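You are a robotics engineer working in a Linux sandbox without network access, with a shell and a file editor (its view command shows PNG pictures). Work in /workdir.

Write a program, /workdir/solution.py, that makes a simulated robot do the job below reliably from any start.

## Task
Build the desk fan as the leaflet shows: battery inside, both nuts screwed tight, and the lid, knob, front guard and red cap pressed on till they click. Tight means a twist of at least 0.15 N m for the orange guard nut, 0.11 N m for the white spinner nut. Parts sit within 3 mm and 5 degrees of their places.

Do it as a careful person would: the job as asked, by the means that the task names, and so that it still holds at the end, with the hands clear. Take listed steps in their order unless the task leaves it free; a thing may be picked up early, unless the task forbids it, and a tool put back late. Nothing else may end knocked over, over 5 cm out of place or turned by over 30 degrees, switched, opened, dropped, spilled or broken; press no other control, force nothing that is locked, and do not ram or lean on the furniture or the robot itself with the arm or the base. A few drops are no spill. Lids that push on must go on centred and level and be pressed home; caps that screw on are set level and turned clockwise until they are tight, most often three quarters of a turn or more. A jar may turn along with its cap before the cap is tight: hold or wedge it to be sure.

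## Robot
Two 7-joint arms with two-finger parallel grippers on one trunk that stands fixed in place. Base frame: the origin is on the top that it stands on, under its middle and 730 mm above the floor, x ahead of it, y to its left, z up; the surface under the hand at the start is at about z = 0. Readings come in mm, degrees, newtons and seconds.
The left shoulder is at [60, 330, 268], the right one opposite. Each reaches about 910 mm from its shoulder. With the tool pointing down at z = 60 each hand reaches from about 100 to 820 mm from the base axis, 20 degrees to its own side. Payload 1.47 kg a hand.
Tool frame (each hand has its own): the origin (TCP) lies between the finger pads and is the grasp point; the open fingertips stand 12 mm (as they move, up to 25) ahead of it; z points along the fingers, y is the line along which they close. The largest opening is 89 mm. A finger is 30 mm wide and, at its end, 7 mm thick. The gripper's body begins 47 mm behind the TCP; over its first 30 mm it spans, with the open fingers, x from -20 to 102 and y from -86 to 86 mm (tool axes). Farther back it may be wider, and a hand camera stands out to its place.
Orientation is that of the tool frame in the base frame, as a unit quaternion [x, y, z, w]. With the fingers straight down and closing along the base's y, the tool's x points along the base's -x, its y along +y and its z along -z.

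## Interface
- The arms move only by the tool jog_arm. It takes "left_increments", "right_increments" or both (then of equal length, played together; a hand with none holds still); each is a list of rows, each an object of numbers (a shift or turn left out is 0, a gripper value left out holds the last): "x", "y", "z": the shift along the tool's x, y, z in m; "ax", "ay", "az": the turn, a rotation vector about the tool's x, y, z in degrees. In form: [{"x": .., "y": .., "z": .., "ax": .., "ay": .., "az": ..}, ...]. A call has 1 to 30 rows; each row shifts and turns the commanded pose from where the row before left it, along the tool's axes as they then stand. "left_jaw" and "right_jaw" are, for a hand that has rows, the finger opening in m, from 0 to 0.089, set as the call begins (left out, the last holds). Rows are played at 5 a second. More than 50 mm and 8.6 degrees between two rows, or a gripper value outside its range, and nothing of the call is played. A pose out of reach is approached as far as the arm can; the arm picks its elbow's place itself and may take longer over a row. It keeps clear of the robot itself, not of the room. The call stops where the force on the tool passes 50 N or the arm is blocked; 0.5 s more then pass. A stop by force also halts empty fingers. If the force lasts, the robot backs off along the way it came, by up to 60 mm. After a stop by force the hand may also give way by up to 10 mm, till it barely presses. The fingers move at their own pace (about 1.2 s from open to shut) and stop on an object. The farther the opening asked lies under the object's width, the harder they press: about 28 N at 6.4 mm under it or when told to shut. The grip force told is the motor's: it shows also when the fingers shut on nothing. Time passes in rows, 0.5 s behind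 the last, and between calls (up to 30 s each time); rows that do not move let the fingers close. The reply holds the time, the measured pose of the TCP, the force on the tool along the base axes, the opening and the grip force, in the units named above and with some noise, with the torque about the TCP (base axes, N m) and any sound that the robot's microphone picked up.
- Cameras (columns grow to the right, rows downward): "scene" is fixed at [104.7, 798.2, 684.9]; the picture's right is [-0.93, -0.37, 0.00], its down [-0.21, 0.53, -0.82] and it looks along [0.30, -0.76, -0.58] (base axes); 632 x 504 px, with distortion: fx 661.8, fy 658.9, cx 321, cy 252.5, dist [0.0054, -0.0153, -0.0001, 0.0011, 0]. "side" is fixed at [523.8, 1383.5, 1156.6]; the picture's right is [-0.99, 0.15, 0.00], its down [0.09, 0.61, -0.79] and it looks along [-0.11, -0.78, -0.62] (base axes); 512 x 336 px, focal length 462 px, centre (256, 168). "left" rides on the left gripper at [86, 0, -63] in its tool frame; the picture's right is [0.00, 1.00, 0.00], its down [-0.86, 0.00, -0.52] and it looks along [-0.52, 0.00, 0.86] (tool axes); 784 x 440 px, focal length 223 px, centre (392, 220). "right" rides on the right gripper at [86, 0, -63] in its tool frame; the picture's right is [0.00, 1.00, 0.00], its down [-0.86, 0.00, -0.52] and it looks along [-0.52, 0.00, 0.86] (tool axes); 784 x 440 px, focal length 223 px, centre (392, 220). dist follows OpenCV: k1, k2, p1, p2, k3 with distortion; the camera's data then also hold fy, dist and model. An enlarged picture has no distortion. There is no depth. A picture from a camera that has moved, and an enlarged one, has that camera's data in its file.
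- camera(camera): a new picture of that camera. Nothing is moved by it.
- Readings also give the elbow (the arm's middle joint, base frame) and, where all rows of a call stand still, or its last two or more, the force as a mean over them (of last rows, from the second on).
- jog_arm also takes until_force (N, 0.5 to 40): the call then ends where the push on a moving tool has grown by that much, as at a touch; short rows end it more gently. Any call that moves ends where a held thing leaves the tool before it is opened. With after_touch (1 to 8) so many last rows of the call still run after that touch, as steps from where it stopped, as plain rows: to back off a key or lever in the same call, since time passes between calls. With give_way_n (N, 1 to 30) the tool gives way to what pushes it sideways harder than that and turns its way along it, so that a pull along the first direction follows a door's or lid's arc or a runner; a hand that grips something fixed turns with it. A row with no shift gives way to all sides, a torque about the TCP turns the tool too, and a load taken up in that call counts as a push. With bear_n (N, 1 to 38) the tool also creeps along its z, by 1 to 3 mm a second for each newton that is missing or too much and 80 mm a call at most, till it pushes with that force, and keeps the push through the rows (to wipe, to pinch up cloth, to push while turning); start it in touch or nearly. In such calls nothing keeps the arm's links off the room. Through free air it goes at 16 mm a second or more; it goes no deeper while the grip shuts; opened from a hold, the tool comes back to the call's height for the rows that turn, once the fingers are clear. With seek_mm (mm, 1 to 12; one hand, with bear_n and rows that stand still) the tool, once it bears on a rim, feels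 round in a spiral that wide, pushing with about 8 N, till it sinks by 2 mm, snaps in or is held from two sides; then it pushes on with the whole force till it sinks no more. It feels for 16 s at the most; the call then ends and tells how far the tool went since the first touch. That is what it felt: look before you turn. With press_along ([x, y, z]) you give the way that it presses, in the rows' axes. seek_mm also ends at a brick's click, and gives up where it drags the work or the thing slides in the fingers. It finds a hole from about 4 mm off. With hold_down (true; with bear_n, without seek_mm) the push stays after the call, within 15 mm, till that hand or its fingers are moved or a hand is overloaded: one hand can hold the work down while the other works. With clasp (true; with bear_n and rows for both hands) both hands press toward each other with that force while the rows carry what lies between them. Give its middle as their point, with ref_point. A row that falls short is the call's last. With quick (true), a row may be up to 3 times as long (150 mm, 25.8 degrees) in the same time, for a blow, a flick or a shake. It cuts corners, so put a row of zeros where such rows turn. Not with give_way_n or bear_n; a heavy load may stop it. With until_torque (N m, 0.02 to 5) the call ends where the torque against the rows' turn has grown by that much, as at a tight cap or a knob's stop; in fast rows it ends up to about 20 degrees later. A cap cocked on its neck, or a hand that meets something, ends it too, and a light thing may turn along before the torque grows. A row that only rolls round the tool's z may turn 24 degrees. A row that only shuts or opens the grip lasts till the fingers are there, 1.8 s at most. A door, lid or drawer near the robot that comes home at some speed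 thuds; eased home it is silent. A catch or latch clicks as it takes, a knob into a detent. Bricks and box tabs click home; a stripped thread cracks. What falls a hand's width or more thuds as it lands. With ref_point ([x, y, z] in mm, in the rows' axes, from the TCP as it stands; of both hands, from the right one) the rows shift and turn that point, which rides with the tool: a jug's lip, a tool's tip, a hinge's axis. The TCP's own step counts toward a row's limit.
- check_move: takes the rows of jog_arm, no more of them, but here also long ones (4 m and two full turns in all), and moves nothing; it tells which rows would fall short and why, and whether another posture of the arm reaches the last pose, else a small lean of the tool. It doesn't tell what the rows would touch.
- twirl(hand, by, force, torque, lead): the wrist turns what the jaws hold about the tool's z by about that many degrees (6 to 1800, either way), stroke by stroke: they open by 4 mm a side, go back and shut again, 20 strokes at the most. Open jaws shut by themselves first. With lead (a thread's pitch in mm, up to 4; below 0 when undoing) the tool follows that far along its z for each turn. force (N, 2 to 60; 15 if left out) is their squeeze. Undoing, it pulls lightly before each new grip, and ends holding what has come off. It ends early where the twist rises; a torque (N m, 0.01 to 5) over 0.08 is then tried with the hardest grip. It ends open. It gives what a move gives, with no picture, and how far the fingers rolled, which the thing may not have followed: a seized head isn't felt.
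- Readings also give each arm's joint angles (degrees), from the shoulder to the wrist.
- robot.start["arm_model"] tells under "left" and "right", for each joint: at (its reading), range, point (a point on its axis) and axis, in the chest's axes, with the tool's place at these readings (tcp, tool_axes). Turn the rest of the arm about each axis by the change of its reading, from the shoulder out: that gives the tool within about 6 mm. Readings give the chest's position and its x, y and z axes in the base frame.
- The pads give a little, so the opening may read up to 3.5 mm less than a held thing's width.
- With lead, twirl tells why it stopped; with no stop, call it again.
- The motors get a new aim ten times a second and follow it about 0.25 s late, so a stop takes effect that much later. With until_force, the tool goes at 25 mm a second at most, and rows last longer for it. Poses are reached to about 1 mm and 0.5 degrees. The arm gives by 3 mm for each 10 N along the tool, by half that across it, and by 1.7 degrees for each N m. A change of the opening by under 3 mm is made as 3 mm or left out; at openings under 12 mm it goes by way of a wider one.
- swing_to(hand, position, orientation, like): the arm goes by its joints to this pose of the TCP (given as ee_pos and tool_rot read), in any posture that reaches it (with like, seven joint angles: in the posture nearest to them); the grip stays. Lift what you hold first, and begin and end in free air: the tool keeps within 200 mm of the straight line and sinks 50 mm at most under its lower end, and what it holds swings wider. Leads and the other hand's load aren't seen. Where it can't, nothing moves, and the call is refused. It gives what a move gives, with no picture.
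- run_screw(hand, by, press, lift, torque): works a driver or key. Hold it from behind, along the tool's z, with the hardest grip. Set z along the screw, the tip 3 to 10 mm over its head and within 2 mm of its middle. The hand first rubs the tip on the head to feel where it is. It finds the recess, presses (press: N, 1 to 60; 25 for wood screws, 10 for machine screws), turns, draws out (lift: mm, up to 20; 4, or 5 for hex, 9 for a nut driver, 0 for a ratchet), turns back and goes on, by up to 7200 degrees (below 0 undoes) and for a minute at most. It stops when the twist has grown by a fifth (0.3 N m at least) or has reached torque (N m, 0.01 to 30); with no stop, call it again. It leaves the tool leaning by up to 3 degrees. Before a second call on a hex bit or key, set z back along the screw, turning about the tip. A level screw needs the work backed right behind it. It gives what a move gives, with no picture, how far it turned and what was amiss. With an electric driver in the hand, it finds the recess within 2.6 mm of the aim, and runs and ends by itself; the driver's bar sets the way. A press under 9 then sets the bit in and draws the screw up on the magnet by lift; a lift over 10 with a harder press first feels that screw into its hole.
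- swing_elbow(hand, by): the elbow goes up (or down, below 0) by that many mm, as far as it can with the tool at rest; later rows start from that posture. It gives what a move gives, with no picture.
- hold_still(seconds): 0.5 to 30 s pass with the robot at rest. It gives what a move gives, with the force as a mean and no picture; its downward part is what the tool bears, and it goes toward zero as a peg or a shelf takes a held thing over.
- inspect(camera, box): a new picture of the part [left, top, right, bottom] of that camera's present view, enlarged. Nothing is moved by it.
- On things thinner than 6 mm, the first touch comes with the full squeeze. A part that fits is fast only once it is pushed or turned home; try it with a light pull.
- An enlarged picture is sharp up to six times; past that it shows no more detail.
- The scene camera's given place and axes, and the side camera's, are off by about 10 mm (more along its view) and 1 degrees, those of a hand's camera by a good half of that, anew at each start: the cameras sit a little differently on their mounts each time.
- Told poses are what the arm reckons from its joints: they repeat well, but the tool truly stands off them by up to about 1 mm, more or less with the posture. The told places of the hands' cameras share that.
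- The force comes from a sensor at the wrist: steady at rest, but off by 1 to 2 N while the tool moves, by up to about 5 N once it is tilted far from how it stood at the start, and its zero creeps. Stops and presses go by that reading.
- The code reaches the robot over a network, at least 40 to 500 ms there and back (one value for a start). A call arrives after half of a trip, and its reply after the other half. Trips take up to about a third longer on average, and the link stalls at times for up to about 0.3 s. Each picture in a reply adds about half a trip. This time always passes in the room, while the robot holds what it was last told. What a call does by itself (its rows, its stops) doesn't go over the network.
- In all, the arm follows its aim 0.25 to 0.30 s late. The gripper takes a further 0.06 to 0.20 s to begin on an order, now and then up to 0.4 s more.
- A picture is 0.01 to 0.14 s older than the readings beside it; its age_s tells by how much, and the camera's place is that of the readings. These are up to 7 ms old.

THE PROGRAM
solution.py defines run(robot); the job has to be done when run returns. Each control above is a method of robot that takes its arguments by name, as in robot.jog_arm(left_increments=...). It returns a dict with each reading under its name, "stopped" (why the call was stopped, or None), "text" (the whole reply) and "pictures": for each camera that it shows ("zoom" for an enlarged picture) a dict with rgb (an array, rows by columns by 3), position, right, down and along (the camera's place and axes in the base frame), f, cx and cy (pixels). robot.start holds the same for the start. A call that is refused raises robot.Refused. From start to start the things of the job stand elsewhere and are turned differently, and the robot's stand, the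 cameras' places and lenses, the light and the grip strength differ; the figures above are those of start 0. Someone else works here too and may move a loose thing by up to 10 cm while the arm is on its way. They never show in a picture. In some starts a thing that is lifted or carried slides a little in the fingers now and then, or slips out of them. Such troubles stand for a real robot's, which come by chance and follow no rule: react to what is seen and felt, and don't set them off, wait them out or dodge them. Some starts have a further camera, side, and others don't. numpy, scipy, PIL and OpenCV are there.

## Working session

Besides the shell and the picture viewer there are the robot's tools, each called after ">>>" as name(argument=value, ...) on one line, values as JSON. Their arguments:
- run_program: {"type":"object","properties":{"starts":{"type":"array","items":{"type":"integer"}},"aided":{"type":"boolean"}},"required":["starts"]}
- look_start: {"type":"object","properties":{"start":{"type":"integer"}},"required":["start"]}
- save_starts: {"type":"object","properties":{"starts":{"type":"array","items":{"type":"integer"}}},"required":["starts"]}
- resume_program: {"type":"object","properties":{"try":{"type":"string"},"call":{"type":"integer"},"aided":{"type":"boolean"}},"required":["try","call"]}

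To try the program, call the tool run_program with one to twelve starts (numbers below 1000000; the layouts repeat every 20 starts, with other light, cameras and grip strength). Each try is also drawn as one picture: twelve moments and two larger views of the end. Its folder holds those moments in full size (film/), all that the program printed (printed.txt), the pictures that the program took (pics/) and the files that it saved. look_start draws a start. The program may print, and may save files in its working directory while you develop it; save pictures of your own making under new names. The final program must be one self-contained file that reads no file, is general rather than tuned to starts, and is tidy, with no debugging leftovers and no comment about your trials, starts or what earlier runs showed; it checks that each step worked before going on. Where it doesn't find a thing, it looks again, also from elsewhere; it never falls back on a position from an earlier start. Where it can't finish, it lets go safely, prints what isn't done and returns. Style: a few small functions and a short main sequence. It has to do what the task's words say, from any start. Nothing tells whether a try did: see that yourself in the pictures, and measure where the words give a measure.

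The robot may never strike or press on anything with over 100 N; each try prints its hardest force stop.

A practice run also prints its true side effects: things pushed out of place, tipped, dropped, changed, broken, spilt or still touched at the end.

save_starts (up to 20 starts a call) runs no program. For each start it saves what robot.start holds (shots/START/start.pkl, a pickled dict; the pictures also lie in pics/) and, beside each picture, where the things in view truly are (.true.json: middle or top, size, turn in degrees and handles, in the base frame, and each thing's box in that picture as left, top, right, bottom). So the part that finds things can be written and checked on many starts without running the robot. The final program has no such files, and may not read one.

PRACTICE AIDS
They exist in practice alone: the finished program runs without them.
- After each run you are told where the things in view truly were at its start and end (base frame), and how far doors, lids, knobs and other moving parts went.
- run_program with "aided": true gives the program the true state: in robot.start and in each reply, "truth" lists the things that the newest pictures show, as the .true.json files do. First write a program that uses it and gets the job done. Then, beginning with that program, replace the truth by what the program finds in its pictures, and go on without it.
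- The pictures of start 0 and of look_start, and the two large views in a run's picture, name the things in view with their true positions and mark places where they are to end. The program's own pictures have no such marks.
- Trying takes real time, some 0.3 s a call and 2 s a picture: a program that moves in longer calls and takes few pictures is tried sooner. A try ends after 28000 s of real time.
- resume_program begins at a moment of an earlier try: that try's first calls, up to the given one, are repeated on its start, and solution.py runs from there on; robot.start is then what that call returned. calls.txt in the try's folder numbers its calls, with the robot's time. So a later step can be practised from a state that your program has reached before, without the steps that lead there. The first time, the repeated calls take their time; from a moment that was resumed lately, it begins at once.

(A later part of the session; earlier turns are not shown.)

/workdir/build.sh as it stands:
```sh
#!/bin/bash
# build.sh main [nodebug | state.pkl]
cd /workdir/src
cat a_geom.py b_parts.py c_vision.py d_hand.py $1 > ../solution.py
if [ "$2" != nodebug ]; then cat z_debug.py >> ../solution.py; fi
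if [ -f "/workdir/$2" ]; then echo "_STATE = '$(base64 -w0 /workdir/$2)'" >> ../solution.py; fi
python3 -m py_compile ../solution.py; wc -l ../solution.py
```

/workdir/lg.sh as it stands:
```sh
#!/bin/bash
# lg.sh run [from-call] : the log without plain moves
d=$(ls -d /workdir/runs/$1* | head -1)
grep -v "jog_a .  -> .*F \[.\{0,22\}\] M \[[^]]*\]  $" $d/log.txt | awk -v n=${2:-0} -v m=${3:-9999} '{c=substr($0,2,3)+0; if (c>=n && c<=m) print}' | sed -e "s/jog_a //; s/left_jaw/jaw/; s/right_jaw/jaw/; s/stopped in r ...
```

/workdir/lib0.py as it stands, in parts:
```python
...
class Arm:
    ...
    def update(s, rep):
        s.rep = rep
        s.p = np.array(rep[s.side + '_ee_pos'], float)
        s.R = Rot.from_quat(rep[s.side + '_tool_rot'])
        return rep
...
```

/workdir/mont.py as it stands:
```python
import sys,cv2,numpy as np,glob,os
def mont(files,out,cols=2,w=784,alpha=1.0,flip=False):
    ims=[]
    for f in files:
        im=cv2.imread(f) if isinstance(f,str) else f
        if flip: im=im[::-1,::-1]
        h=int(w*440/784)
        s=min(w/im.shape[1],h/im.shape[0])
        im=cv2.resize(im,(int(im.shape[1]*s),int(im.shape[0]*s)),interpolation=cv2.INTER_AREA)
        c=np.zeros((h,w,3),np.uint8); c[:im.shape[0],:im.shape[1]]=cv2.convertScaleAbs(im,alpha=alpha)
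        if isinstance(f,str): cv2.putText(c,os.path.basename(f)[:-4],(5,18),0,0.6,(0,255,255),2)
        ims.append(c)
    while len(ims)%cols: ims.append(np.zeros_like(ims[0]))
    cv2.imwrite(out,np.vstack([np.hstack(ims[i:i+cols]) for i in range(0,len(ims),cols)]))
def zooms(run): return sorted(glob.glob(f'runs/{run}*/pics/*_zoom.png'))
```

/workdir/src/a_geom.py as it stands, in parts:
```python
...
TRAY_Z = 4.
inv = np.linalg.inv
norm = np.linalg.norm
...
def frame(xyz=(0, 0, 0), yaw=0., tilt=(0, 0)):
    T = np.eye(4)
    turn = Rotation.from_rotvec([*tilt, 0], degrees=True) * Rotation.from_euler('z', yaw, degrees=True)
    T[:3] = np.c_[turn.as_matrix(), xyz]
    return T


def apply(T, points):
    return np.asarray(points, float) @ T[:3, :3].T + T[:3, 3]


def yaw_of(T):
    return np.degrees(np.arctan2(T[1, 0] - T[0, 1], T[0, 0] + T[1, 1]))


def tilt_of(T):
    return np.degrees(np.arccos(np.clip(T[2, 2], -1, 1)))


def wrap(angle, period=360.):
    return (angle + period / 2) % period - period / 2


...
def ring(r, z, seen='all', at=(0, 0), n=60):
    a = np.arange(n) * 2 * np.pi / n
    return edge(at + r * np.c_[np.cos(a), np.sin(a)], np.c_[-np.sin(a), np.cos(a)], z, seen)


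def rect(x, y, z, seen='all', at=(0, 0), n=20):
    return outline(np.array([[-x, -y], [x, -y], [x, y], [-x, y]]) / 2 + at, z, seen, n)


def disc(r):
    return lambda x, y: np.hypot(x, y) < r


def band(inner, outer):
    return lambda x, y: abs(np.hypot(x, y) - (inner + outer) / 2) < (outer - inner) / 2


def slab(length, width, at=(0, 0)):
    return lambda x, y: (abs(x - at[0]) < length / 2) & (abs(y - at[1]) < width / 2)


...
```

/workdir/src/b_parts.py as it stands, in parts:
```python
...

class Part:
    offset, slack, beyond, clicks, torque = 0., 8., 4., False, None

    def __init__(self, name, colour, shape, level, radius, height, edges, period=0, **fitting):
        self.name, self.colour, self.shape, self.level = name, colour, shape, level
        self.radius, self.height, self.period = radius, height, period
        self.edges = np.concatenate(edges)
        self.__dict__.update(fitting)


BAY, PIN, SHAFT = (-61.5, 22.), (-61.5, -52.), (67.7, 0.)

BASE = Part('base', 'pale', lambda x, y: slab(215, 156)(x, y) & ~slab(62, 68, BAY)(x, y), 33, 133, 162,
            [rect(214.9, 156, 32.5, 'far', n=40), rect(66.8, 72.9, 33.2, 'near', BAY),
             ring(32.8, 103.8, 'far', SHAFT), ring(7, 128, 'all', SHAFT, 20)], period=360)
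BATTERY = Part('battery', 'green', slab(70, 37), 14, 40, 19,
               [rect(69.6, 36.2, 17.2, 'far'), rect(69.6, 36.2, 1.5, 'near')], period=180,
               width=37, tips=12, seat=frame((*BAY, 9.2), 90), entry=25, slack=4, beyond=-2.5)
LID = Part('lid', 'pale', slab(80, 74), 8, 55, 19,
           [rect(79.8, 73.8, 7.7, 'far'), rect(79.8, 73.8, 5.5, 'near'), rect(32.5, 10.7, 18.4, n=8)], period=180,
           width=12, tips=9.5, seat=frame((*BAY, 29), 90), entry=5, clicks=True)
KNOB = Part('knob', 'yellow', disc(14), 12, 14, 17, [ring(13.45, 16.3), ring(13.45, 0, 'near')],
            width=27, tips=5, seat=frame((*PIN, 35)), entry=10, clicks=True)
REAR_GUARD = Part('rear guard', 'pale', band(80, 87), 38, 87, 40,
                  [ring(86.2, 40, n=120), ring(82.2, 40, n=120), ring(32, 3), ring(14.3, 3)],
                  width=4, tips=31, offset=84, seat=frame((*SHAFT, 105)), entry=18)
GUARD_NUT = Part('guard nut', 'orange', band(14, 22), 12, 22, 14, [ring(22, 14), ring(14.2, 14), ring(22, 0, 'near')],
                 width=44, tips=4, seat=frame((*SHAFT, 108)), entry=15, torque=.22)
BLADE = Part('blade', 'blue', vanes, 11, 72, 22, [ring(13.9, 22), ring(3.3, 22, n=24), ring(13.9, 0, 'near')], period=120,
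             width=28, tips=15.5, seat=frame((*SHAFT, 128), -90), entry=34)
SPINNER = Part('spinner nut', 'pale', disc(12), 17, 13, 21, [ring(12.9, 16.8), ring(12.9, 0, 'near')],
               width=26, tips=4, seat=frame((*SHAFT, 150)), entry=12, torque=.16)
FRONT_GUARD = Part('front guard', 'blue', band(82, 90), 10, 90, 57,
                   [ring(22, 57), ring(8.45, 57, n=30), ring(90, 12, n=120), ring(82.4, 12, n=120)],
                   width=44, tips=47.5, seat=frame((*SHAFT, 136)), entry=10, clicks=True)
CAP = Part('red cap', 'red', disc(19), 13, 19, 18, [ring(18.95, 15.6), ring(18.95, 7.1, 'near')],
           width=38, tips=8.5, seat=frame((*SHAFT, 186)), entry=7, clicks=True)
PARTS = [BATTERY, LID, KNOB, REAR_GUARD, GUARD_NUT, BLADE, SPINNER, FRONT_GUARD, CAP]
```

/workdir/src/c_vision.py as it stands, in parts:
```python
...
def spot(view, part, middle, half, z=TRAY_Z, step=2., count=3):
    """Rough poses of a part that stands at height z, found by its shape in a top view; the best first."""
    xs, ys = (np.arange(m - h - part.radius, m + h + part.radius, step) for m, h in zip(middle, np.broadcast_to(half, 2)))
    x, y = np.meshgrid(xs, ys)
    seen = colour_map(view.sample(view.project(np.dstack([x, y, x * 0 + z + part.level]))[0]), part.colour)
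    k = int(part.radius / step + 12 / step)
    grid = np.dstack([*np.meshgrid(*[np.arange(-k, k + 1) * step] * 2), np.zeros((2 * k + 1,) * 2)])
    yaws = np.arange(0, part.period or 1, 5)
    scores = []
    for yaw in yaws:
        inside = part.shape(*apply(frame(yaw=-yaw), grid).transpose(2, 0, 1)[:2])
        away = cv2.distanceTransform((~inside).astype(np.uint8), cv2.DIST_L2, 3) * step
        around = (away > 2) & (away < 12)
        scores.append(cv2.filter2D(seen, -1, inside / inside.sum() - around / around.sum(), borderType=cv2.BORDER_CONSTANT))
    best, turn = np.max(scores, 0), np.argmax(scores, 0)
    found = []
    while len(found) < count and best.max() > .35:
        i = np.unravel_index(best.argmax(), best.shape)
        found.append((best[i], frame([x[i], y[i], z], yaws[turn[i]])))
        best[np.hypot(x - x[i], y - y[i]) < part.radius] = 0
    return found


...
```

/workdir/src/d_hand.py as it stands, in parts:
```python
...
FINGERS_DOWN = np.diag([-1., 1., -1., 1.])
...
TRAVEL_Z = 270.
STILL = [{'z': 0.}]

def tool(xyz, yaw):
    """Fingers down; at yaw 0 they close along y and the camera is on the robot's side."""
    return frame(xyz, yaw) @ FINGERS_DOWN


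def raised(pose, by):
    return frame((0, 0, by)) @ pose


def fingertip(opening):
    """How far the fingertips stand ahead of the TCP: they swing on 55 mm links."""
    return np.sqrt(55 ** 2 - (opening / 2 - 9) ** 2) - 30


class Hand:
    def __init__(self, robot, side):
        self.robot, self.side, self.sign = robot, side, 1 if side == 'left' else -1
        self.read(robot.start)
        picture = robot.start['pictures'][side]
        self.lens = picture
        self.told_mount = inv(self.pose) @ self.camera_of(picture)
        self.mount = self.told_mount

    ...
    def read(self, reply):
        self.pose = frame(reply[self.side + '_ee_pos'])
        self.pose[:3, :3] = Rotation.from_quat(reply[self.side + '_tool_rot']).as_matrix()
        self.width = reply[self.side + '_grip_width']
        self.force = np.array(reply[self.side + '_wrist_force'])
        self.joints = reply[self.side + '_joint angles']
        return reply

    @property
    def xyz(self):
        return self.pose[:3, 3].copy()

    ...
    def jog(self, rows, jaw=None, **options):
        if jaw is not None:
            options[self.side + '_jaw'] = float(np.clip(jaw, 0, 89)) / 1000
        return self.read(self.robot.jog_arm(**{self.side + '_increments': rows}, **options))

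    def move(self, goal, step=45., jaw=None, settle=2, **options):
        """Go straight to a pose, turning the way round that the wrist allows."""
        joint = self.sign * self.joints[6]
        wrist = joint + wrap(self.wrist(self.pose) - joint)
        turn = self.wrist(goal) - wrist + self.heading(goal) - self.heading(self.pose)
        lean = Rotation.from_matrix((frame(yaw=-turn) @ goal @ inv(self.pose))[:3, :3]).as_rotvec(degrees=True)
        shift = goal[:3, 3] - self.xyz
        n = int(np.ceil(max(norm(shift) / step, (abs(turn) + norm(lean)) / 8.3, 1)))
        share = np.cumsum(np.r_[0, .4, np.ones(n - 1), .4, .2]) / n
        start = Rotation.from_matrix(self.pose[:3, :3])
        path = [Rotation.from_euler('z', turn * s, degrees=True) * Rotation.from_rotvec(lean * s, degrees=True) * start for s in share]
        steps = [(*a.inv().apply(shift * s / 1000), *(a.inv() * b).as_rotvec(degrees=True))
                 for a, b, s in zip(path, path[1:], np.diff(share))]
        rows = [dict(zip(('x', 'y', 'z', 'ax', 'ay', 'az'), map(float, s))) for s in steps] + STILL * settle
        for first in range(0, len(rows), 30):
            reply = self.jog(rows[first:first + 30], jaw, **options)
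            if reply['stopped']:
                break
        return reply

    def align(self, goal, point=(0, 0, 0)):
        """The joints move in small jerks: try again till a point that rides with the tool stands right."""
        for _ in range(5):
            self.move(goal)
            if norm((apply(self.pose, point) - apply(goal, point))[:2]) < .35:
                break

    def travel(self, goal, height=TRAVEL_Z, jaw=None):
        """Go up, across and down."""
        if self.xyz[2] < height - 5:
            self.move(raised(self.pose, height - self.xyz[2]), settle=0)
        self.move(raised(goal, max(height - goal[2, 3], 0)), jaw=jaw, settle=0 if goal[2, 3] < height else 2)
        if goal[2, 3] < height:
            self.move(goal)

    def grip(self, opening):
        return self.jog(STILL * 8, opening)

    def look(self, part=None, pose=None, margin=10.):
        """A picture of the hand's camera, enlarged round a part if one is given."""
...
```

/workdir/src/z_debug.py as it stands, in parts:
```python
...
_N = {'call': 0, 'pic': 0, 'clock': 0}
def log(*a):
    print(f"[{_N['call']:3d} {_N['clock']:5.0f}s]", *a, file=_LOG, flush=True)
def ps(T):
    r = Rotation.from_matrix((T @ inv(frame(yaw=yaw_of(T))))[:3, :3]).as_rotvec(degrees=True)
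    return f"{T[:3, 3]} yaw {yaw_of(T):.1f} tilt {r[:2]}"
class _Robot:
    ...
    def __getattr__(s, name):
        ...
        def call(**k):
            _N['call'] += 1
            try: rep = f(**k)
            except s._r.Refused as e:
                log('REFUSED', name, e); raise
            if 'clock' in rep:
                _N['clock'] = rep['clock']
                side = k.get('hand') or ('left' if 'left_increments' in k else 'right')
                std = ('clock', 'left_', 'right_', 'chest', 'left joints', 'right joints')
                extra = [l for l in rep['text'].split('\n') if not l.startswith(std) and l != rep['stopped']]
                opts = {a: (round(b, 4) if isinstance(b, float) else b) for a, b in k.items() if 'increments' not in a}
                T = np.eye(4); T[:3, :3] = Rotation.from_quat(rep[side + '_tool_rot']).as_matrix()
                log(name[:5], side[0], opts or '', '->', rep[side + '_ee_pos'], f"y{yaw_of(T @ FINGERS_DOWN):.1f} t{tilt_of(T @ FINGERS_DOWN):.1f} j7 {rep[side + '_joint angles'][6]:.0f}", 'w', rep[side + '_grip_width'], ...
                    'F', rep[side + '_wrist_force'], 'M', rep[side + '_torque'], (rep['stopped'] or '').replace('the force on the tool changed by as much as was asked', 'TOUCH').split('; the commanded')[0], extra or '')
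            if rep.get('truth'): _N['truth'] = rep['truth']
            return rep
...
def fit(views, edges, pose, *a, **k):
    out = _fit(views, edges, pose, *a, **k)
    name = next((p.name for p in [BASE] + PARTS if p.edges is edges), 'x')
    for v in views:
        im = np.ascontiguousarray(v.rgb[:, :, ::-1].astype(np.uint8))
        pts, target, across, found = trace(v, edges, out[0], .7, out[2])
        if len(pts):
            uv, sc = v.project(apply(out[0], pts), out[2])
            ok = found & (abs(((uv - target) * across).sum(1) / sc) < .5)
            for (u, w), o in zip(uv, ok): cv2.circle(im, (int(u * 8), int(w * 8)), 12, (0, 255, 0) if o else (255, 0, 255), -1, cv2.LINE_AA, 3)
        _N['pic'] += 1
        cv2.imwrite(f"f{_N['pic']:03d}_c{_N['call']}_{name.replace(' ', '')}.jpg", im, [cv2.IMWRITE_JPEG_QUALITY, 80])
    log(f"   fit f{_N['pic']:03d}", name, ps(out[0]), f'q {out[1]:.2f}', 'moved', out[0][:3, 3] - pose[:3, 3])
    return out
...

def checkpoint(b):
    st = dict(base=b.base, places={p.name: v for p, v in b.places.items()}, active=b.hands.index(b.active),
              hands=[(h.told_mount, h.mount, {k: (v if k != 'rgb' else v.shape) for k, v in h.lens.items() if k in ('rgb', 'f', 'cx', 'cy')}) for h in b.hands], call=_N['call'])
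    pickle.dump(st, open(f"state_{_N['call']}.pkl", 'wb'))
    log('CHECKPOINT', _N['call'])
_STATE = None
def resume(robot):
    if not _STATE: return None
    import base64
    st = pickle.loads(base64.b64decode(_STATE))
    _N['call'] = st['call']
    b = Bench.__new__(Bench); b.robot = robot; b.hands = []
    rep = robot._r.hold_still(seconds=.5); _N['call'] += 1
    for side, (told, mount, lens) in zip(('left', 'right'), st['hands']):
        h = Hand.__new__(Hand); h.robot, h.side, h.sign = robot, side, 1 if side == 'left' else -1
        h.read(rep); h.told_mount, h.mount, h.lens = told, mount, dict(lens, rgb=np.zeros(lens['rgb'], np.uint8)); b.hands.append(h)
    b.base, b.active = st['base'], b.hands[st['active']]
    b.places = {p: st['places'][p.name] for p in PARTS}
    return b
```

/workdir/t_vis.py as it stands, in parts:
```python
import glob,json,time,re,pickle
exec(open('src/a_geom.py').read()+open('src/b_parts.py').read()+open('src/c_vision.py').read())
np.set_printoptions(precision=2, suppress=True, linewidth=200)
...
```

View /workdir/v/a.png

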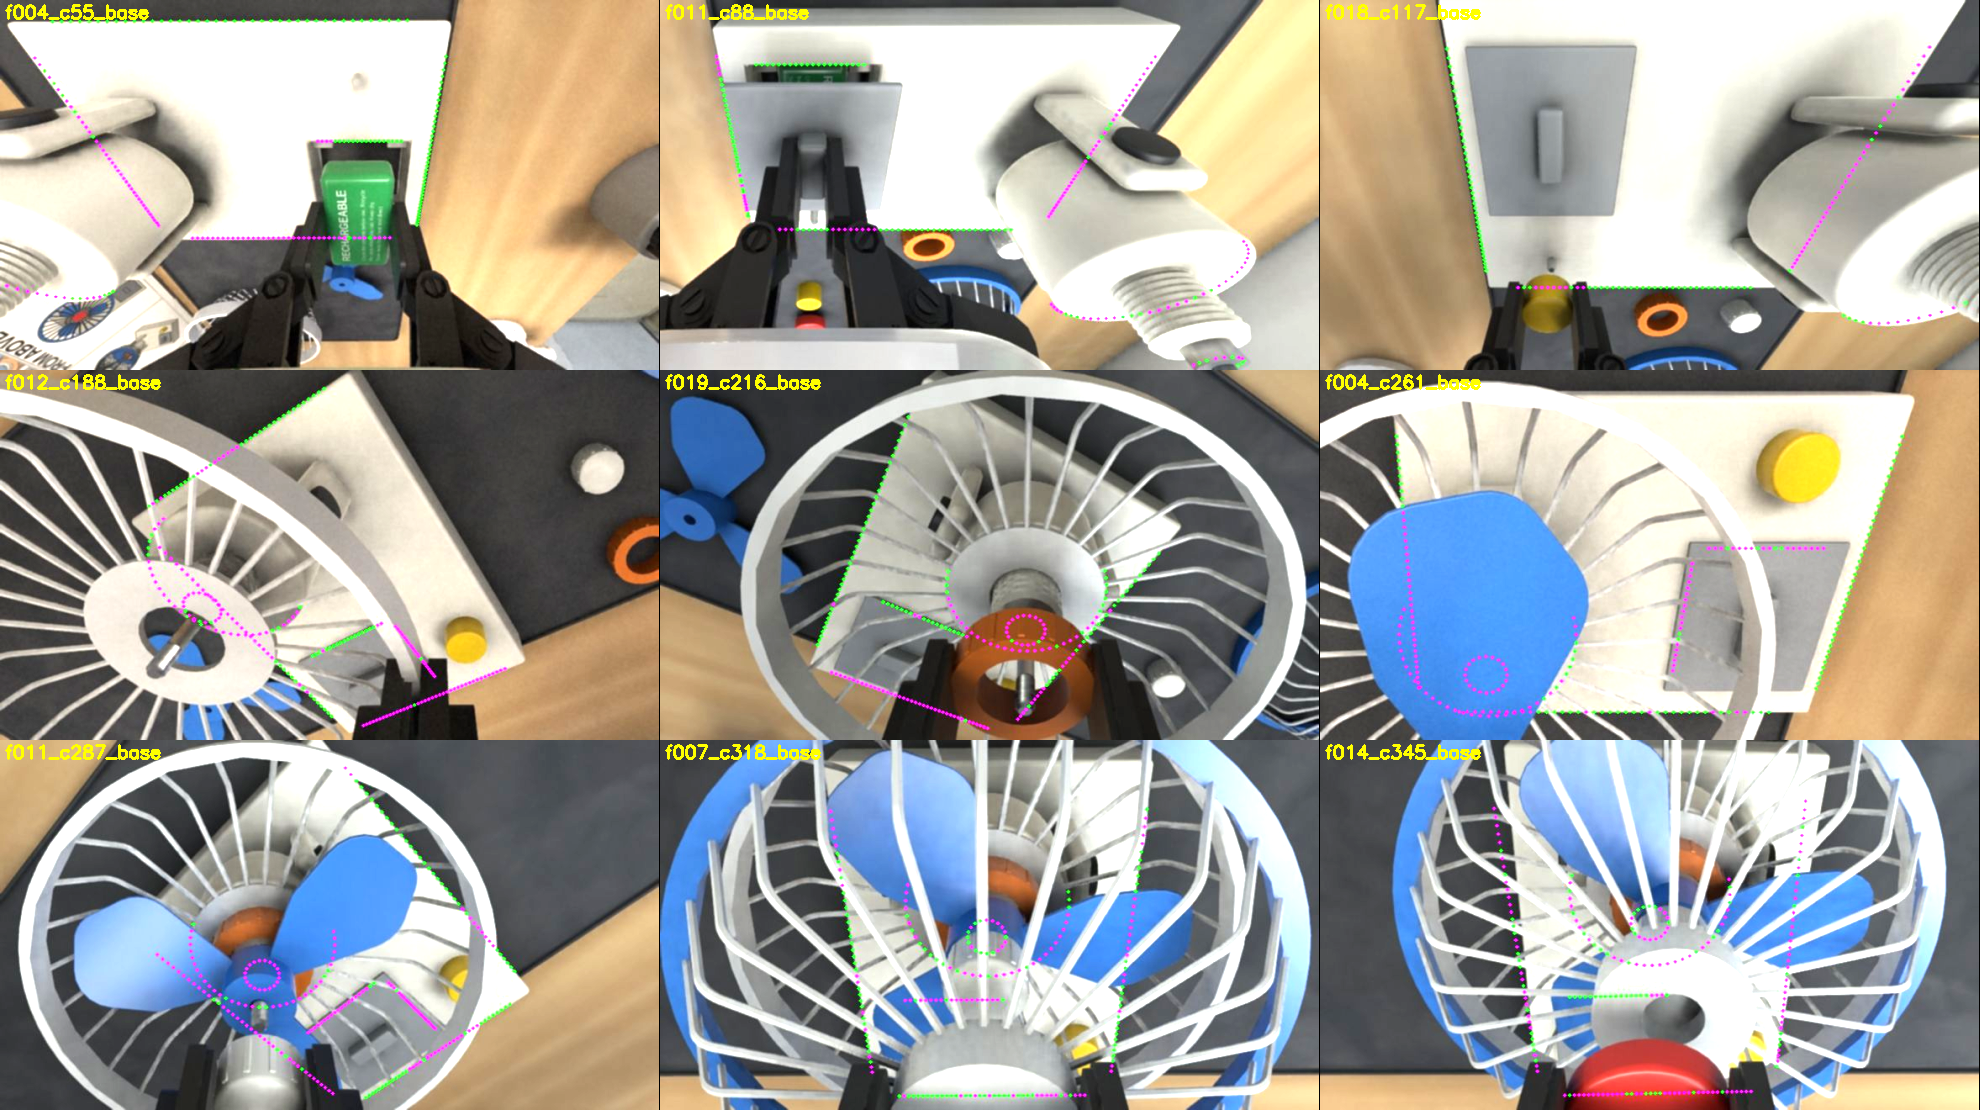

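```bash
cd /workdir && cp -r src src_draft && python3 - <<'EOF'
import re
p='src/b_parts.py'; s=open(p).read()
head=s[:s.index('class Part:')]
s=head+'''class Part:
    """How a part looks, how it is gripped, and how it goes on.

    shape and level: its plan and the height at which that is seen; period: the turn after which it looks the same, 0 if round.
    width, tips, offset: what the fingers span, how high their tips stand, and how far from its middle.
    seat: its place on the base; onto: what it is aimed at; entry and rest: how far over the seat it may first touch,
    and lies before it is pressed or screwed home; beyond: how far past the seat it is lowered, feeling for it.
    """
    seat, offset, slack, rest, beyond, clicks, torque = np.eye(4), 0., 8., 0., 3., False, None

    def __init__(self, name, colour, shape, level, radius, height, edges, period=0, **fitting):
        self.name, self.colour, self.shape, self.level = name, colour, shape, level
        self.radius, self.height, self.period = radius, height, period
        self.edges = np.concatenate(edges)
        self.__dict__.update(fitting)


BAY, PIN, SHAFT = (-61.5, 22.), (-61.5, -52.), (67.7, 0.)

BASE = Part('base', 'pale', lambda x, y: slab(215, 156)(x, y) & ~slab(62, 68, BAY)(x, y), 33, 133, 162,
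            [rect(214.9, 156, 32.5, 'far', n=40), rect(66.8, 72.9, 33.2, 'near', BAY),
             ring(32.8, 103.8, 'far', SHAFT), ring(7, 128, 'all', SHAFT, 20)], period=360)
BATTERY = Part('battery', 'green', slab(70, 37), 14, 40, 19,
               [rect(69.6, 36.2, 17.2, 'far'), rect(69.6, 36.2, 1.5, 'near')], period=180,
               width=37, tips=12, seat=frame((*BAY, 9.2), 90), onto=BASE, entry=25, rest=2.5, beyond=-2.5, slack=4)
LID = Part('lid', 'pale', slab(80, 74), 8, 55, 19,
           [rect(79.8, 73.8, 7.7, 'far'), rect(79.8, 73.8, 5.5, 'near'), rect(32.5, 10.7, 18.4, n=8)], period=180,
           width=12, tips=9.5, seat=frame((*BAY, 29.4), 90), onto=BASE, entry=5, rest=3, clicks=True)
KNOB = Part('knob', 'yellow', disc(14), 12, 14, 17, [ring(13.45, 16.3), ring(13.45, 0, 'near')],
            width=27, tips=5, seat=frame((*PIN, 34.3)), onto=BASE, entry=11, rest=2, clicks=True)
REAR_GUARD = Part('rear guard', 'pale', band(80, 87), 38, 87, 40,
                  [ring(86.2, 40, n=120), ring(82.2, 40, n=120), ring(32, 3), ring(14.3, 3)],
                  width=4, tips=31, offset=84, seat=frame((*SHAFT, 105.2)), onto=BASE, entry=19)
GUARD_NUT = Part('guard nut', 'orange', band(14, 22), 12, 22, 14, [ring(22, 14), ring(14.2, 14), ring(22, 0, 'near')],
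                 width=44, tips=4, seat=frame((*SHAFT, 108)), onto=REAR_GUARD, entry=16, rest=6, torque=.22)
BLADE = Part('blade', 'blue', vanes, 11, 72, 22, [ring(13.9, 22), ring(3.3, 22, n=24), ring(13.9, 0, 'near')], period=120,
             width=28, tips=15.5, seat=frame((*SHAFT, 128), -90), onto=REAR_GUARD, entry=34)
SPINNER = Part('spinner nut', 'pale', disc(12), 17, 13, 21, [ring(12.9, 16.8), ring(12.9, 0, 'near')],
               width=26, tips=4, seat=frame((*SHAFT, 150)), onto=REAR_GUARD, entry=12, rest=6, torque=.16)
FRONT_GUARD = Part('front guard', 'blue', band(82, 90), 10, 90, 57,
                   [ring(22, 57), ring(8.45, 57, n=30), ring(90, 12, n=120), ring(82.4, 12, n=120)],
                   width=44, tips=47.5, seat=frame((*SHAFT, 138)), onto=REAR_GUARD, entry=8, rest=2, clicks=True)
CAP = Part('red cap', 'red', disc(19), 13, 19, 18, [ring(18.95, 15.6), ring(18.95, 7.1, 'near')],
           width=38, tips=9.5, seat=frame((*SHAFT, 188)), onto=FRONT_GUARD, entry=7, rest=2, clicks=True)
PARTS = [BATTERY, LID, KNOB, REAR_GUARD, GUARD_NUT, BLADE, SPINNER, FRONT_GUARD, CAP]
'''
open(p,'w').write(s)

p='src/d_hand.py'; s=open(p).read()
s=s.replace('''def tool(xyz, yaw):''','''class Setback(Exception):
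    """A step went wrong; it may be tried again."""


def tool(xyz, yaw):''')
s=s.replace('''        self.read(robot.start)
''','''        self.clicks = 0
        self.read(robot.start)
''')
s=s.replace('''        self.joints = reply[self.side + '_joint angles']
''','''        self.joints = reply[self.side + '_joint angles']
        self.clicks += 'snap' in reply['text'].partition('heard:')[2]
''')
s=s.replace('''            if reply['stopped']:
                break
        return reply
''','''            if reply['stopped'] and 'as much as was asked' in reply['stopped']:
                return True
            if reply['stopped']:
                raise Setback(reply['stopped'])
        if norm(goal[:3, 3] - self.xyz) > 15 and settle:
            raise Setback('the hand fell short of its goal')
''')
s=s.replace('''        """Go straight to a pose, turning the way round that the wrist allows."""''','''        """Go straight to a pose, turning the way round that the wrist allows. True if a touch ended it."""''')
s=s.replace('''    def grip(self, opening):
        return self.jog(STILL * 8, opening)
''','''    def lower(self, goal):
        return self.move(goal, step=4, until_force=4.5)

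    def grip(self, opening):
        self.jog(STILL * 8, opening)

    def holds(self, part):
        return -3.5 < self.width - part.width < 2.5

    def press(self):
        """Push on in small steps till something clicks."""
        clicks, unloaded = self.clicks, self.force[2]
        for _ in range(15):
            stopped = self.jog([{'z': .0005}] * 3 + STILL * 2)['stopped']
            if stopped or self.clicks > clicks or self.force[2] - unloaded > 46:
                break
''')
open(p,'w').write(s)
EOF
cat > src/e_work.py <<'EOF'

    def measure(self, part, guess, reach=3., least=.5):
        """A near part's pose; it keeps the guess's tilt unless another is plain to see."""
        view, turn = self.look(part, guess), part.period and 6
        pose, matched, _ = fit([view], part.edges, guess, (6, 6, 6, 8, 8, turn), reach)
        if matched < least:
            raise Setback(f'the {part.name} is not where it was expected')
        change = inv(guess) @ pose
        if np.radians(tilt_of(change)) * part.radius < 1:
            pose = fit([view], part.edges, guess @ frame(change[:3, 3], yaw_of(change)), (6, 6, 6, 0, 0, turn), 1.5)[0]
        return pose

    def park(self):
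        self.travel(tool((320, 420 * self.sign, 290), -90 * self.sign))


def clearance(pose, opening, points):
    """How far the points stay from a hand that comes to a pose along its z."""
    tips, half = fingertip(opening), opening / 2
    # Fingertips, fingers, links, body, the box on its back, and the camera: x from, x to, half width, z of the front.
    boxes = np.array([(-16, 16, half + 7, tips), (-16, 16, half + 14, tips - 8), (-14, 14, half + 25, -12),
                      (-8, 8, 58 + opening / 3, -30), (-38, 38, 52, -44), (-56, 0, 17, -76), (0, 110, 15, -60)])
    x, y, z = apply(inv(pose), points).T[:, :, None]
    outside = np.array([np.maximum(boxes[:, 0] - x, x - boxes[:, 1]), abs(y) - boxes[:, 2], 4 * (z - boxes[:, 3])])
    return (norm(np.maximum(outside, 0), axis=0) + np.minimum(outside.max(0), 0)).min()


# ---------------------------------------------------------------- the work

FLAT = (10, 10, 0, 0, 0, 10)
LOOKOUTS = [(0, 0, 0), (0, 200, 0), (15, 200, 180), (15, 0, 180), (0, -120, 0), (15, -120, 180)]


class Unfinished(Exception):
    """The job cannot go on."""


class Bench:
    """The two hands, and what is known of the fan and its parts."""

    def __init__(self, robot):
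        self.hands = [Hand(robot, 'left'), Hand(robot, 'right')]
        self.hand, self.held = self.hands[1], None
        self.base, self.places, self.homes, self.fitted = frame((330, 0, TRAY_Z)), {}, {}, []

    def use(self, hand):
        if hand is not self.hand:
            self.hand.park()
        self.hand = hand

    def lookouts(self):
        for x, y, yaw in LOOKOUTS:
            self.hand.travel(tool(self.base[:3, 3] + (x, y * self.hand.sign, 285), yaw))
            yield self.hand.look()

    def calibrate(self, base):
        """See the base from four sides, to learn how the camera truly sits on the hand."""
        hand, views, rough = self.hand, [], []
        for yaw, side in ((0, 1), (0, -1), (180, -1), (180, 1)):
            hand.move(tool((base[0, 3] + (15 if yaw else -15), base[1, 3] + 70 * side * hand.sign, TRAVEL_Z), yaw))
            view = hand.look(BASE, base, 30)
            for guess in spot(view, BASE, base[:2, 3], 25, step=3, count=1):
                views.append(view)
                rough.append(fit([view], BASE.edges, guess, (5, 5, 15, 0, 0, 3), 8)[0])
        if len(views) < 4:
            return False
        base = frame([*np.mean(rough, 0)[:2, 3], TRAY_Z], yaw_of(np.mean(rough, 0)))
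        shift = frame(np.mean([(base - seen)[:3, 3] @ view.camera[:3, :3] for view, seen in zip(views, rough)], 0))
        for view in views:
            view.camera = view.camera @ shift
        base, matched, nudge = fit(views, BASE.edges, base, (5, 5, 0, 0, 0, 2), 4, (5, 5, 5, 1, 1, 1))
        if matched > .65:
            self.base, hand.mount = base, hand.mount @ shift @ nudge
        return matched > .65

    def survey(self):
        for hand in self.hands:
            self.use(hand)
            guesses = (guess for view in self.lookouts() for guess in spot(view, BASE, (350, 0), (200, 400), step=3, count=1))
            if not any(map(self.calibrate, guesses)):
                raise Unfinished('the base was not found')
        for part in PARTS:
            self.places[part] = self.homes[part] = self.find(part)

    def recognise(self, part, view, middle, half, z):
        for guess in spot(view, part, middle, half, z):
            pose, matched, _ = fit([self.hand.look(part, guess)], part.edges, guess, FLAT, 4)
            if matched > .6:
                return pose if part.period else frame(pose[:3, 3], yaw_of(self.base))

    def find(self, part):
        for view in self.lookouts():
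            pose = self.recognise(part, view, self.base[:2, 3] + (0, 0), (180, 480), TRAY_Z)
            if pose is not None:
                return pose
        raise Unfinished(f'the {part.name} was not found')

    def sight(self, anchor):
        """Correct the fan's place by one of its parts."""
        guess = self.base @ anchor.seat
        pose, matched, _ = fit([self.hand.look(anchor, guess)], anchor.edges, guess, (4, 4, 1, 0, 0, anchor.period and 2), 3)
        if matched < .3:
            pose = self.recognise(anchor, self.hand.look(), guess[:2, 3], 130, guess[2, 3])
        if pose is None:
            raise Setback(f'the {anchor.name} is not where it was expected')
        self.base = pose @ inv(anchor.seat)
        self.base[2, 3] = TRAY_Z

    def obstacles(self, but):
        things = {**self.places, **{part: self.base @ part.seat for part in [BASE] + self.fitted}}
        leaflet = apply(self.base, [(215, y, 100) for y in range(-500, 600, 10)])
        return np.concatenate([leaflet] + [apply(pose, part.edges[:, 0]) for part, pose in things.items() if part is not but])

    def merit(self, part, pose, obstacles):
        room, wrist = clearance(pose, part.width + 14, obstacles), abs(self.hand.wrist(pose))
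        return min(room, 15) + min(room, 40) / 10 - max(wrist - 110, 0) / 2 - wrist / 100 - tilt_of(pose @ FINGERS_DOWN) / 3

    def best_grasp(self, part, leans=(0, -8, 8, -15, 15)):
        """The pose of the tool in the part's frame that leaves the most room, there and at the seat."""
        obstacles, grasps = self.obstacles(part), []
        for lean in leans:
            tips = max(part.tips, part.tips - 1.5 + 15 * np.sin(np.radians(abs(lean))))
            for yaw in range(0, 360, 180 if part.period == 180 else 15):
                for side in {part.offset, -part.offset}:
                    grasps.append(frame(yaw=yaw) @ tool((0, side, tips), 0) @ frame(tilt=(0, lean)) @ frame((0, 0, -fingertip(part.width))))
        seats = [self.base @ part.seat @ frame(yaw=yaw) for yaw in range(0, 360, part.period or 360)]
        return max(grasps, key=lambda grasp: self.merit(part, self.places[part] @ grasp, obstacles)
                   + max(self.merit(part, seat @ grasp, obstacles) for seat in seats) / (2 if part.period else 10))

    def reach_for(self, part, grasp):
        """Bring the open fingers round a part, checking its place on the way."""
        hand = self.hand
        place = self.places[part] = hand.measure(part, self.places[part], 4)
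        hand.align(place @ grasp @ frame((0, 0, part.tips - part.height - 8)))
        if hand.lower(place @ grasp):
            raise Setback(f'the fingers met something beside the {part.name}')
        self.places[part] = hand.measure(part, place)
        if norm((self.places[part] - place)[:3, 3]) > 3:
            raise Setback(f'the {part.name} has moved')

    def pick(self, part):
        if self.hand.sign * (self.places[part] - self.base)[1, 3] < -100:
            self.use(self.hands[self.hand is self.hands[0]])
        hand, grasp = self.hand, self.best_grasp(part)
        hand.travel(self.places[part] @ grasp @ frame((0, 0, -45)), jaw=part.width + 14)
        self.reach_for(part, grasp)
        if self.places[part][2, 3] < TRAY_Z + 3:
            self.homes[part] = self.places[part]
        hand.grip(part.width - 7)
        if not hand.holds(part):
            raise Setback(f'the fingers did not close on the {part.name}')
        self.held = inv(hand.pose) @ upright(self.places[part])
        hand.move(hand.pose @ frame((0, 0, -max(130 * (tilt_of(grasp @ FINGERS_DOWN) > 1), 30))))

    def check_hold(self, part):
        if not self.hand.holds(part):
            raise Setback(f'the {part.name} slipped out of the fingers')
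        self.held = inv(self.hand.pose) @ self.hand.measure(part, self.hand.pose @ self.held, 4)

    def set_on(self, part):
        """Lower the held part onto its seat, feeling for the way in if it lands on a rim."""
        hand, obstacles = self.hand, self.obstacles(part)
        seat = part.seat @ frame(yaw=max(range(0, 360, part.period or 15), key=lambda yaw:
                                         self.merit(part, self.base @ part.seat @ frame(yaw=yaw) @ inv(self.held), obstacles) - 3 * (yaw > 0)))
        goal = lambda above=0.: raised(self.base @ seat @ inv(self.held), above)
        gap = lambda: hand.xyz[2] - goal()[2, 3]
        hand.travel(goal(TRAVEL_Z - goal()[2, 3]))
        self.check_hold(part)
        self.sight(part.onto)
        for _ in range(3):
            hand.travel(goal(part.entry + 20), hand.xyz[2])
            self.check_hold(part)
            self.sight(part.onto)
            hand.align(goal(part.entry + 4), self.held[:3, 3])
            hand.lower(goal(-part.beyond))
            self.check_hold(part)
            log('gap', gap())
            if gap() > part.rest + 2.5:
                hand.jog(STILL * 3, bear_n=10, seek_mm=4)
                self.check_hold(part)
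                log('gap', gap())
            if gap() < part.rest + 2.5:
                if gap() < -part.beyond:
                    hand.move(raised(hand.pose, -part.beyond - gap()))
                return
            hand.move(raised(hand.pose, part.entry + 20 - gap()))
        raise Setback(f'the {part.name} did not go onto its seat')

    def let_go(self, part):
        hand = self.hand
        if self.held is not None:
            self.places[part], self.held = hand.pose @ self.held, None
        hand.grip(part.width + part.slack)
        hand.move(raised(hand.pose, 25), step=10, settle=0)
        hand.move(raised(hand.pose, 20), jaw=part.width + 14)

    def check_seat(self, part, above):
        pose = self.places[part] = self.hand.measure(part, upright(self.places[part]), 4)
        error = (pose - self.base @ part.seat)[:3, 3]
        log('seat', error, tilt_of(pose))
        if error[2] > above + 2.5 or tilt_of(pose) > 5 or norm(error[:2]) > 10:
            raise Setback(f'the {part.name} does not sit right')

    def press(self, part):
        """Press on the part's top with shut fingers."""
        hand = self.hand
        top = tool(apply(self.places[part], (0, 0, part.height + fingertip(0))), yaw_of(hand.pose @ FINGERS_DOWN))
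        hand.grip(0)
        hand.align(raised(top, 8))
        hand.lower(raised(top, -6))
        hand.press()
        hand.move(raised(top, 30), jaw=part.width + 14)

    def tighten(self, part):
        hand = self.hand
        grasp = self.best_grasp(part, leans=[0])
        hand.move(raised(self.places[part] @ grasp, 45))
        self.reach_for(part, grasp)
        for _ in range(3):
            stopped = hand.read(hand.robot.twirl(hand=hand.side, by=1080, lead=1., torque=part.torque))['stopped']
            if stopped:
                break
        self.places[part] = raised(self.places[part], hand.xyz[2] - (self.places[part] @ grasp)[2, 3])
        hand.move(raised(hand.pose, 45))
        return 'the torque asked for' in (stopped or '')

    def install(self, part):
        self.pick(part)
        clicks = self.hand.clicks
        self.set_on(part)
        self.let_go(part)
        if self.hand.clicks == clicks:
            self.check_seat(part, part.rest)
        if part.clicks and self.hand.clicks == clicks:
            self.press(part)
            if self.hand.clicks == clicks:
                raise Setback(f'the {part.name} did not click')
        if part.torque and not self.tighten(part):
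            raise Unfinished(f'the {part.name} did not come tight')
        if part.clicks or part.torque:
            try:
                self.check_seat(part, 0)
            except Setback as why:
                log('FINAL CHECK', why)
        self.fitted.append(part)

    def get_clear(self, part):
        """Put back what the hand still holds, and raise the hand."""
        hand = self.hand
        if self.held is not None and hand.holds(part):
            home = self.homes[part] @ inv(self.held)
            hand.travel(raised(home, 25))
            hand.lower(raised(home, -4))
        self.let_go(part)
        hand.move(raised(hand.pose, max(TRAVEL_Z - hand.xyz[2], 0)))

    def build(self, part):
        for _ in range(5):
            try:
                return self.install(part)
            except Setback as why:
                log('SETBACK', why)
                self.get_clear(part)
                checkpoint(self)
                try:
                    self.places[part] = self.hand.measure(part, self.places[part], 4, .6)
                except Setback:
                    self.places[part] = self.find(part)
        raise Unfinished(f'the {part.name} could not be fitted')


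def run(robot):
    bench = resume(robot)
    try:
        if not bench:
            bench = Bench(robot)
            bench.survey()
            checkpoint(bench)
        for part in PARTS:
            if part not in bench.fitted:
                log('=====', part.name)
                bench.build(part)
                checkpoint(bench)
    except (Unfinished, Setback) as why:
        print(f'Not done: {", ".join(part.name for part in PARTS if part not in bench.fitted)}, because {why}.')
    bench.hand.park()
EOF
python3 - <<'EOF'
p='/workdir/src/a_geom.py'; s=open(p).read()
s=s.replace('''def wrap(angle''','''def upright(T):
    return frame(T[:3, 3], yaw_of(T))


def wrap(angle''')
open(p,'w').write(s)
p='/workdir/src/c_vision.py'; s=open(p).read()
s=s.replace("found.append((best[i], frame([x[i], y[i], z], yaws[turn[i]])))","found.append(frame([x[i], y[i], z], yaws[turn[i]]))")
open(p,'w').write(s)
p='/workdir/src/z_debug.py'; s=open(p).read()
s=s.replace('''    log(f"   fit f{_N['pic']:03d}", name, ps(out[0]), f'q {out[1]:.2f}', 'moved', out[0][:3, 3] - pose[:3, 3])''','''    key = {'red cap': 'red centre', 'base': 'fan base', 'battery': 'battery pack', 'lid': 'battery lid'}.get(name, name)
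    tr = [(t['centre'], t['yaw'], t['tilt']) for t in _N.get('truth', []) if key in t['name']]
    log(f"   fit f{_N['pic']:03d}", name, ps(out[0]), f'q {out[1]:.2f}', 'moved', out[0][:3, 3] - pose[:3, 3], *(['T', *tr[0]] if tr else []))''')
s=s.replace('''            if rep.get('truth'): _N['truth'] = rep['truth']''','''                if 'heard' in rep['text']: log('   keys', [k for k in rep if not k.startswith(std)], rep.get('heard'))
            if rep.get('truth'): _N['truth'] = rep['truth']''')
s=s[:s.index('def checkpoint(b):')]+'''def checkpoint(b):
    st = dict(base=b.base, places={p.name: v for p, v in b.places.items()}, homes={p.name: v for p, v in b.homes.items()}, fitted=[p.name for p in b.fitted],
              active=b.hands.index(b.hand), held=b.held,
              hands=[(h.told_mount, h.mount, {k: (v if k != 'rgb' else v.shape) for k, v in h.lens.items() if k in ('rgb', 'f', 'cx', 'cy')}) for h in b.hands], call=_N['call'])
    pickle.dump(st, open(f"state_{_N['call']}.pkl", 'wb'))
    log('CHECKPOINT', _N['call'])
_STATE = None
def resume(robot):
    if not _STATE: return None
    import base64
    st = pickle.loads(base64.b64decode(_STATE))
    _N['call'] = st['call']
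    b = Bench.__new__(Bench); b.hands = []
    rep = robot._r.hold_still(seconds=.5); _N['call'] += 1
    for side, (told, mount, lens) in zip(('left', 'right'), st['hands']):
        h = Hand.__new__(Hand); h.robot, h.side, h.sign, h.clicks = robot, side, 1 if side == 'left' else -1, 0
        h.read(rep); h.told_mount, h.mount, h.lens = told, mount, dict(lens, rgb=np.zeros(lens['rgb'], np.uint8)); b.hands.append(h)
    b.base, b.hand, b.held = st['base'], b.hands[st['active']], st.get('held')
    b.places = {p: st['places'][p.name] for p in PARTS}
    b.homes = {p: st.get('homes', st['places'])[p.name] for p in PARTS}
    b.fitted = [p for p in PARTS if p.name in st.get('fitted', [])]
    return b
'''
open(p,'w').write(s)
EOF
./build.sh e_work.py; tail -5 src/d_hand.py
```

```text
751 ../solution.py
            middle = np.clip((low + high) / 2, half, size - half)
            box = np.r_[middle - half, middle + half]
        picture = self.robot.inspect(camera=self.side, box=[int(round(b)) for b in box])['pictures']['zoom']
        self.pose[:3, :3] = (self.camera_of(picture) @ inv(self.told_mount))[:3, :3]
        return View(picture, self.pose @ self.mount)
```

```bash
cd /workdir && ./lg.sh 012 | grep "fit f" | head -22; python3 -c "
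from mont import *
fs=[glob.glob(f'runs/{r}_start0/f{n:03d}_*')[0] for r,n in (('012',1),('012',2),('012',5),('012',6),('012',7),('012',14))]
mont(fs,'v/a.png',cols=3,w=660,alpha=1.5)
"
```

```text
[ 41 78s] fit f001 battery [438.45 84.89 4. ] yaw 0.1 tilt [0. 0.] q 1.00 moved [-0.48 -0.43 0. ]
[ 48 88s] fit f002 battery [438.42 84.57 4.3 ] yaw 0.1 tilt [ 0.09 -0.25] q 1.00 moved [-0.02 -0.32 0.3 ]
[ 51 93s] fit f003 battery [437.8 84.25 34.48] yaw 0.2 tilt [-0.49 -0.33] q 1.00 moved [-0.26 -0.81 0.17]
[ 55 101s] fit f004 base [333.04 -49.68 4. ] yaw 0.1 tilt [0. 0.] q 0.56 moved [0.15 0.17 0. ]
[ 56 101s] fit f005 battery [271.69 -27.97 58.41] yaw -90.0 tilt [ 0.34 -0.48] q 1.00 moved [ 0.12 -0.05 0.03]
[ 64 117s] fit f006 battery [270.83 -27.97 13.38] yaw -89.9 tilt [ 0.03 -0.07] q 0.75 moved [-0.01 -0.16 0.18]
[ 69 125s] fit f007 battery [271.22 -30.55 14.87] yaw -89.9 tilt [-0.24 -0.22] q 0.75 moved [-0.29 -2.78 1.67]
[ 74 141s] fit f008 lid [ 274.18 -202.54 4. ] yaw 90.0 tilt [0. 0.] q 0.88 moved [ 1.01 -0.47 0. ]
[ 81 151s] fit f009 lid [ 273.96 -202.62 4.23] yaw 89.8 tilt [0.24 0.73] q 0.86 moved [-0.21 -0.07 0.23]
[ 84 156s] fit f010 lid [ 273.36 -202.53 35.41] yaw 90.3 tilt [0.22 0.02] q 0.81 moved [-0.84 0.08 0.31]
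[ 88 162s] fit f011 base [332.02 -51.11 4. ] yaw -0.2 tilt [0. 0.] q 0.51 moved [-1.01 -1.43 0. ]
[ 89 162s] fit f012 lid [272.01 -27.79 57.31] yaw 89.8 tilt [-0.09 0.48] q 0.88 moved [ 0.07 -0.04 -0.1 ]
[ 95 179s] fit f013 lid [271.84 -28.89 33.66] yaw 90.0 tilt [0.19 0.76] q 0.86 moved [ 0.26 -0.18 1.34]
[ 99 185s] fit f014 lid [271.83 -28.45 33.69] yaw 90.1 tilt [ 0.37 -0.02] q 0.96 moved [1.24 0.45 0.69]
[103 192s] fit f015 knob [ 263.92 -290.7 4. ] yaw -0.0 tilt [0. 0.] q 1.00 moved [ 0.66 -0.45 0. ]
[110 202s] fit f016 knob [ 263.84 -291.06 4.42] yaw -0.0 tilt [-0.59 0.37] q 1.00 moved [-0.08 -0.36 0.42]
[113 207s] fit f017 knob [ 264.05 -290.66 33.51] yaw -0.0 tilt [-0.62 0.07] q 0.95 moved [-0.33 -0.31 0.31]
[117 214s] fit f018 base [332.67 -51.09 4. ] yaw 0.2 tilt [0. 0.] q 0.60 moved [0.65 0.01 0. ]
[118 214s] fit f019 knob [ 269.92 -103.86 69.54] yaw -0.2 tilt [-0.01 0.47] q 0.91 moved [-0.02 -0.1 -0.08]
[122 226s] fit f020 knob [ 272.04 -103.01 38.52] yaw 0.2 tilt [-0.04 0.43] q 0.95 moved [ 0.09 -0.06 0.47]
[126 233s] fit f021 knob [ 271.96 -102.74 38.45] yaw 0.2 tilt [0.96 0.24] q 1.00 moved [ 0.65 0.52 -0.55]
[131 247s] fit f022 rear guard [417.96 232.7 4. ] yaw -0.0 tilt [0. 0.] q 0.21 moved [0.43 0.05 0. ]
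```

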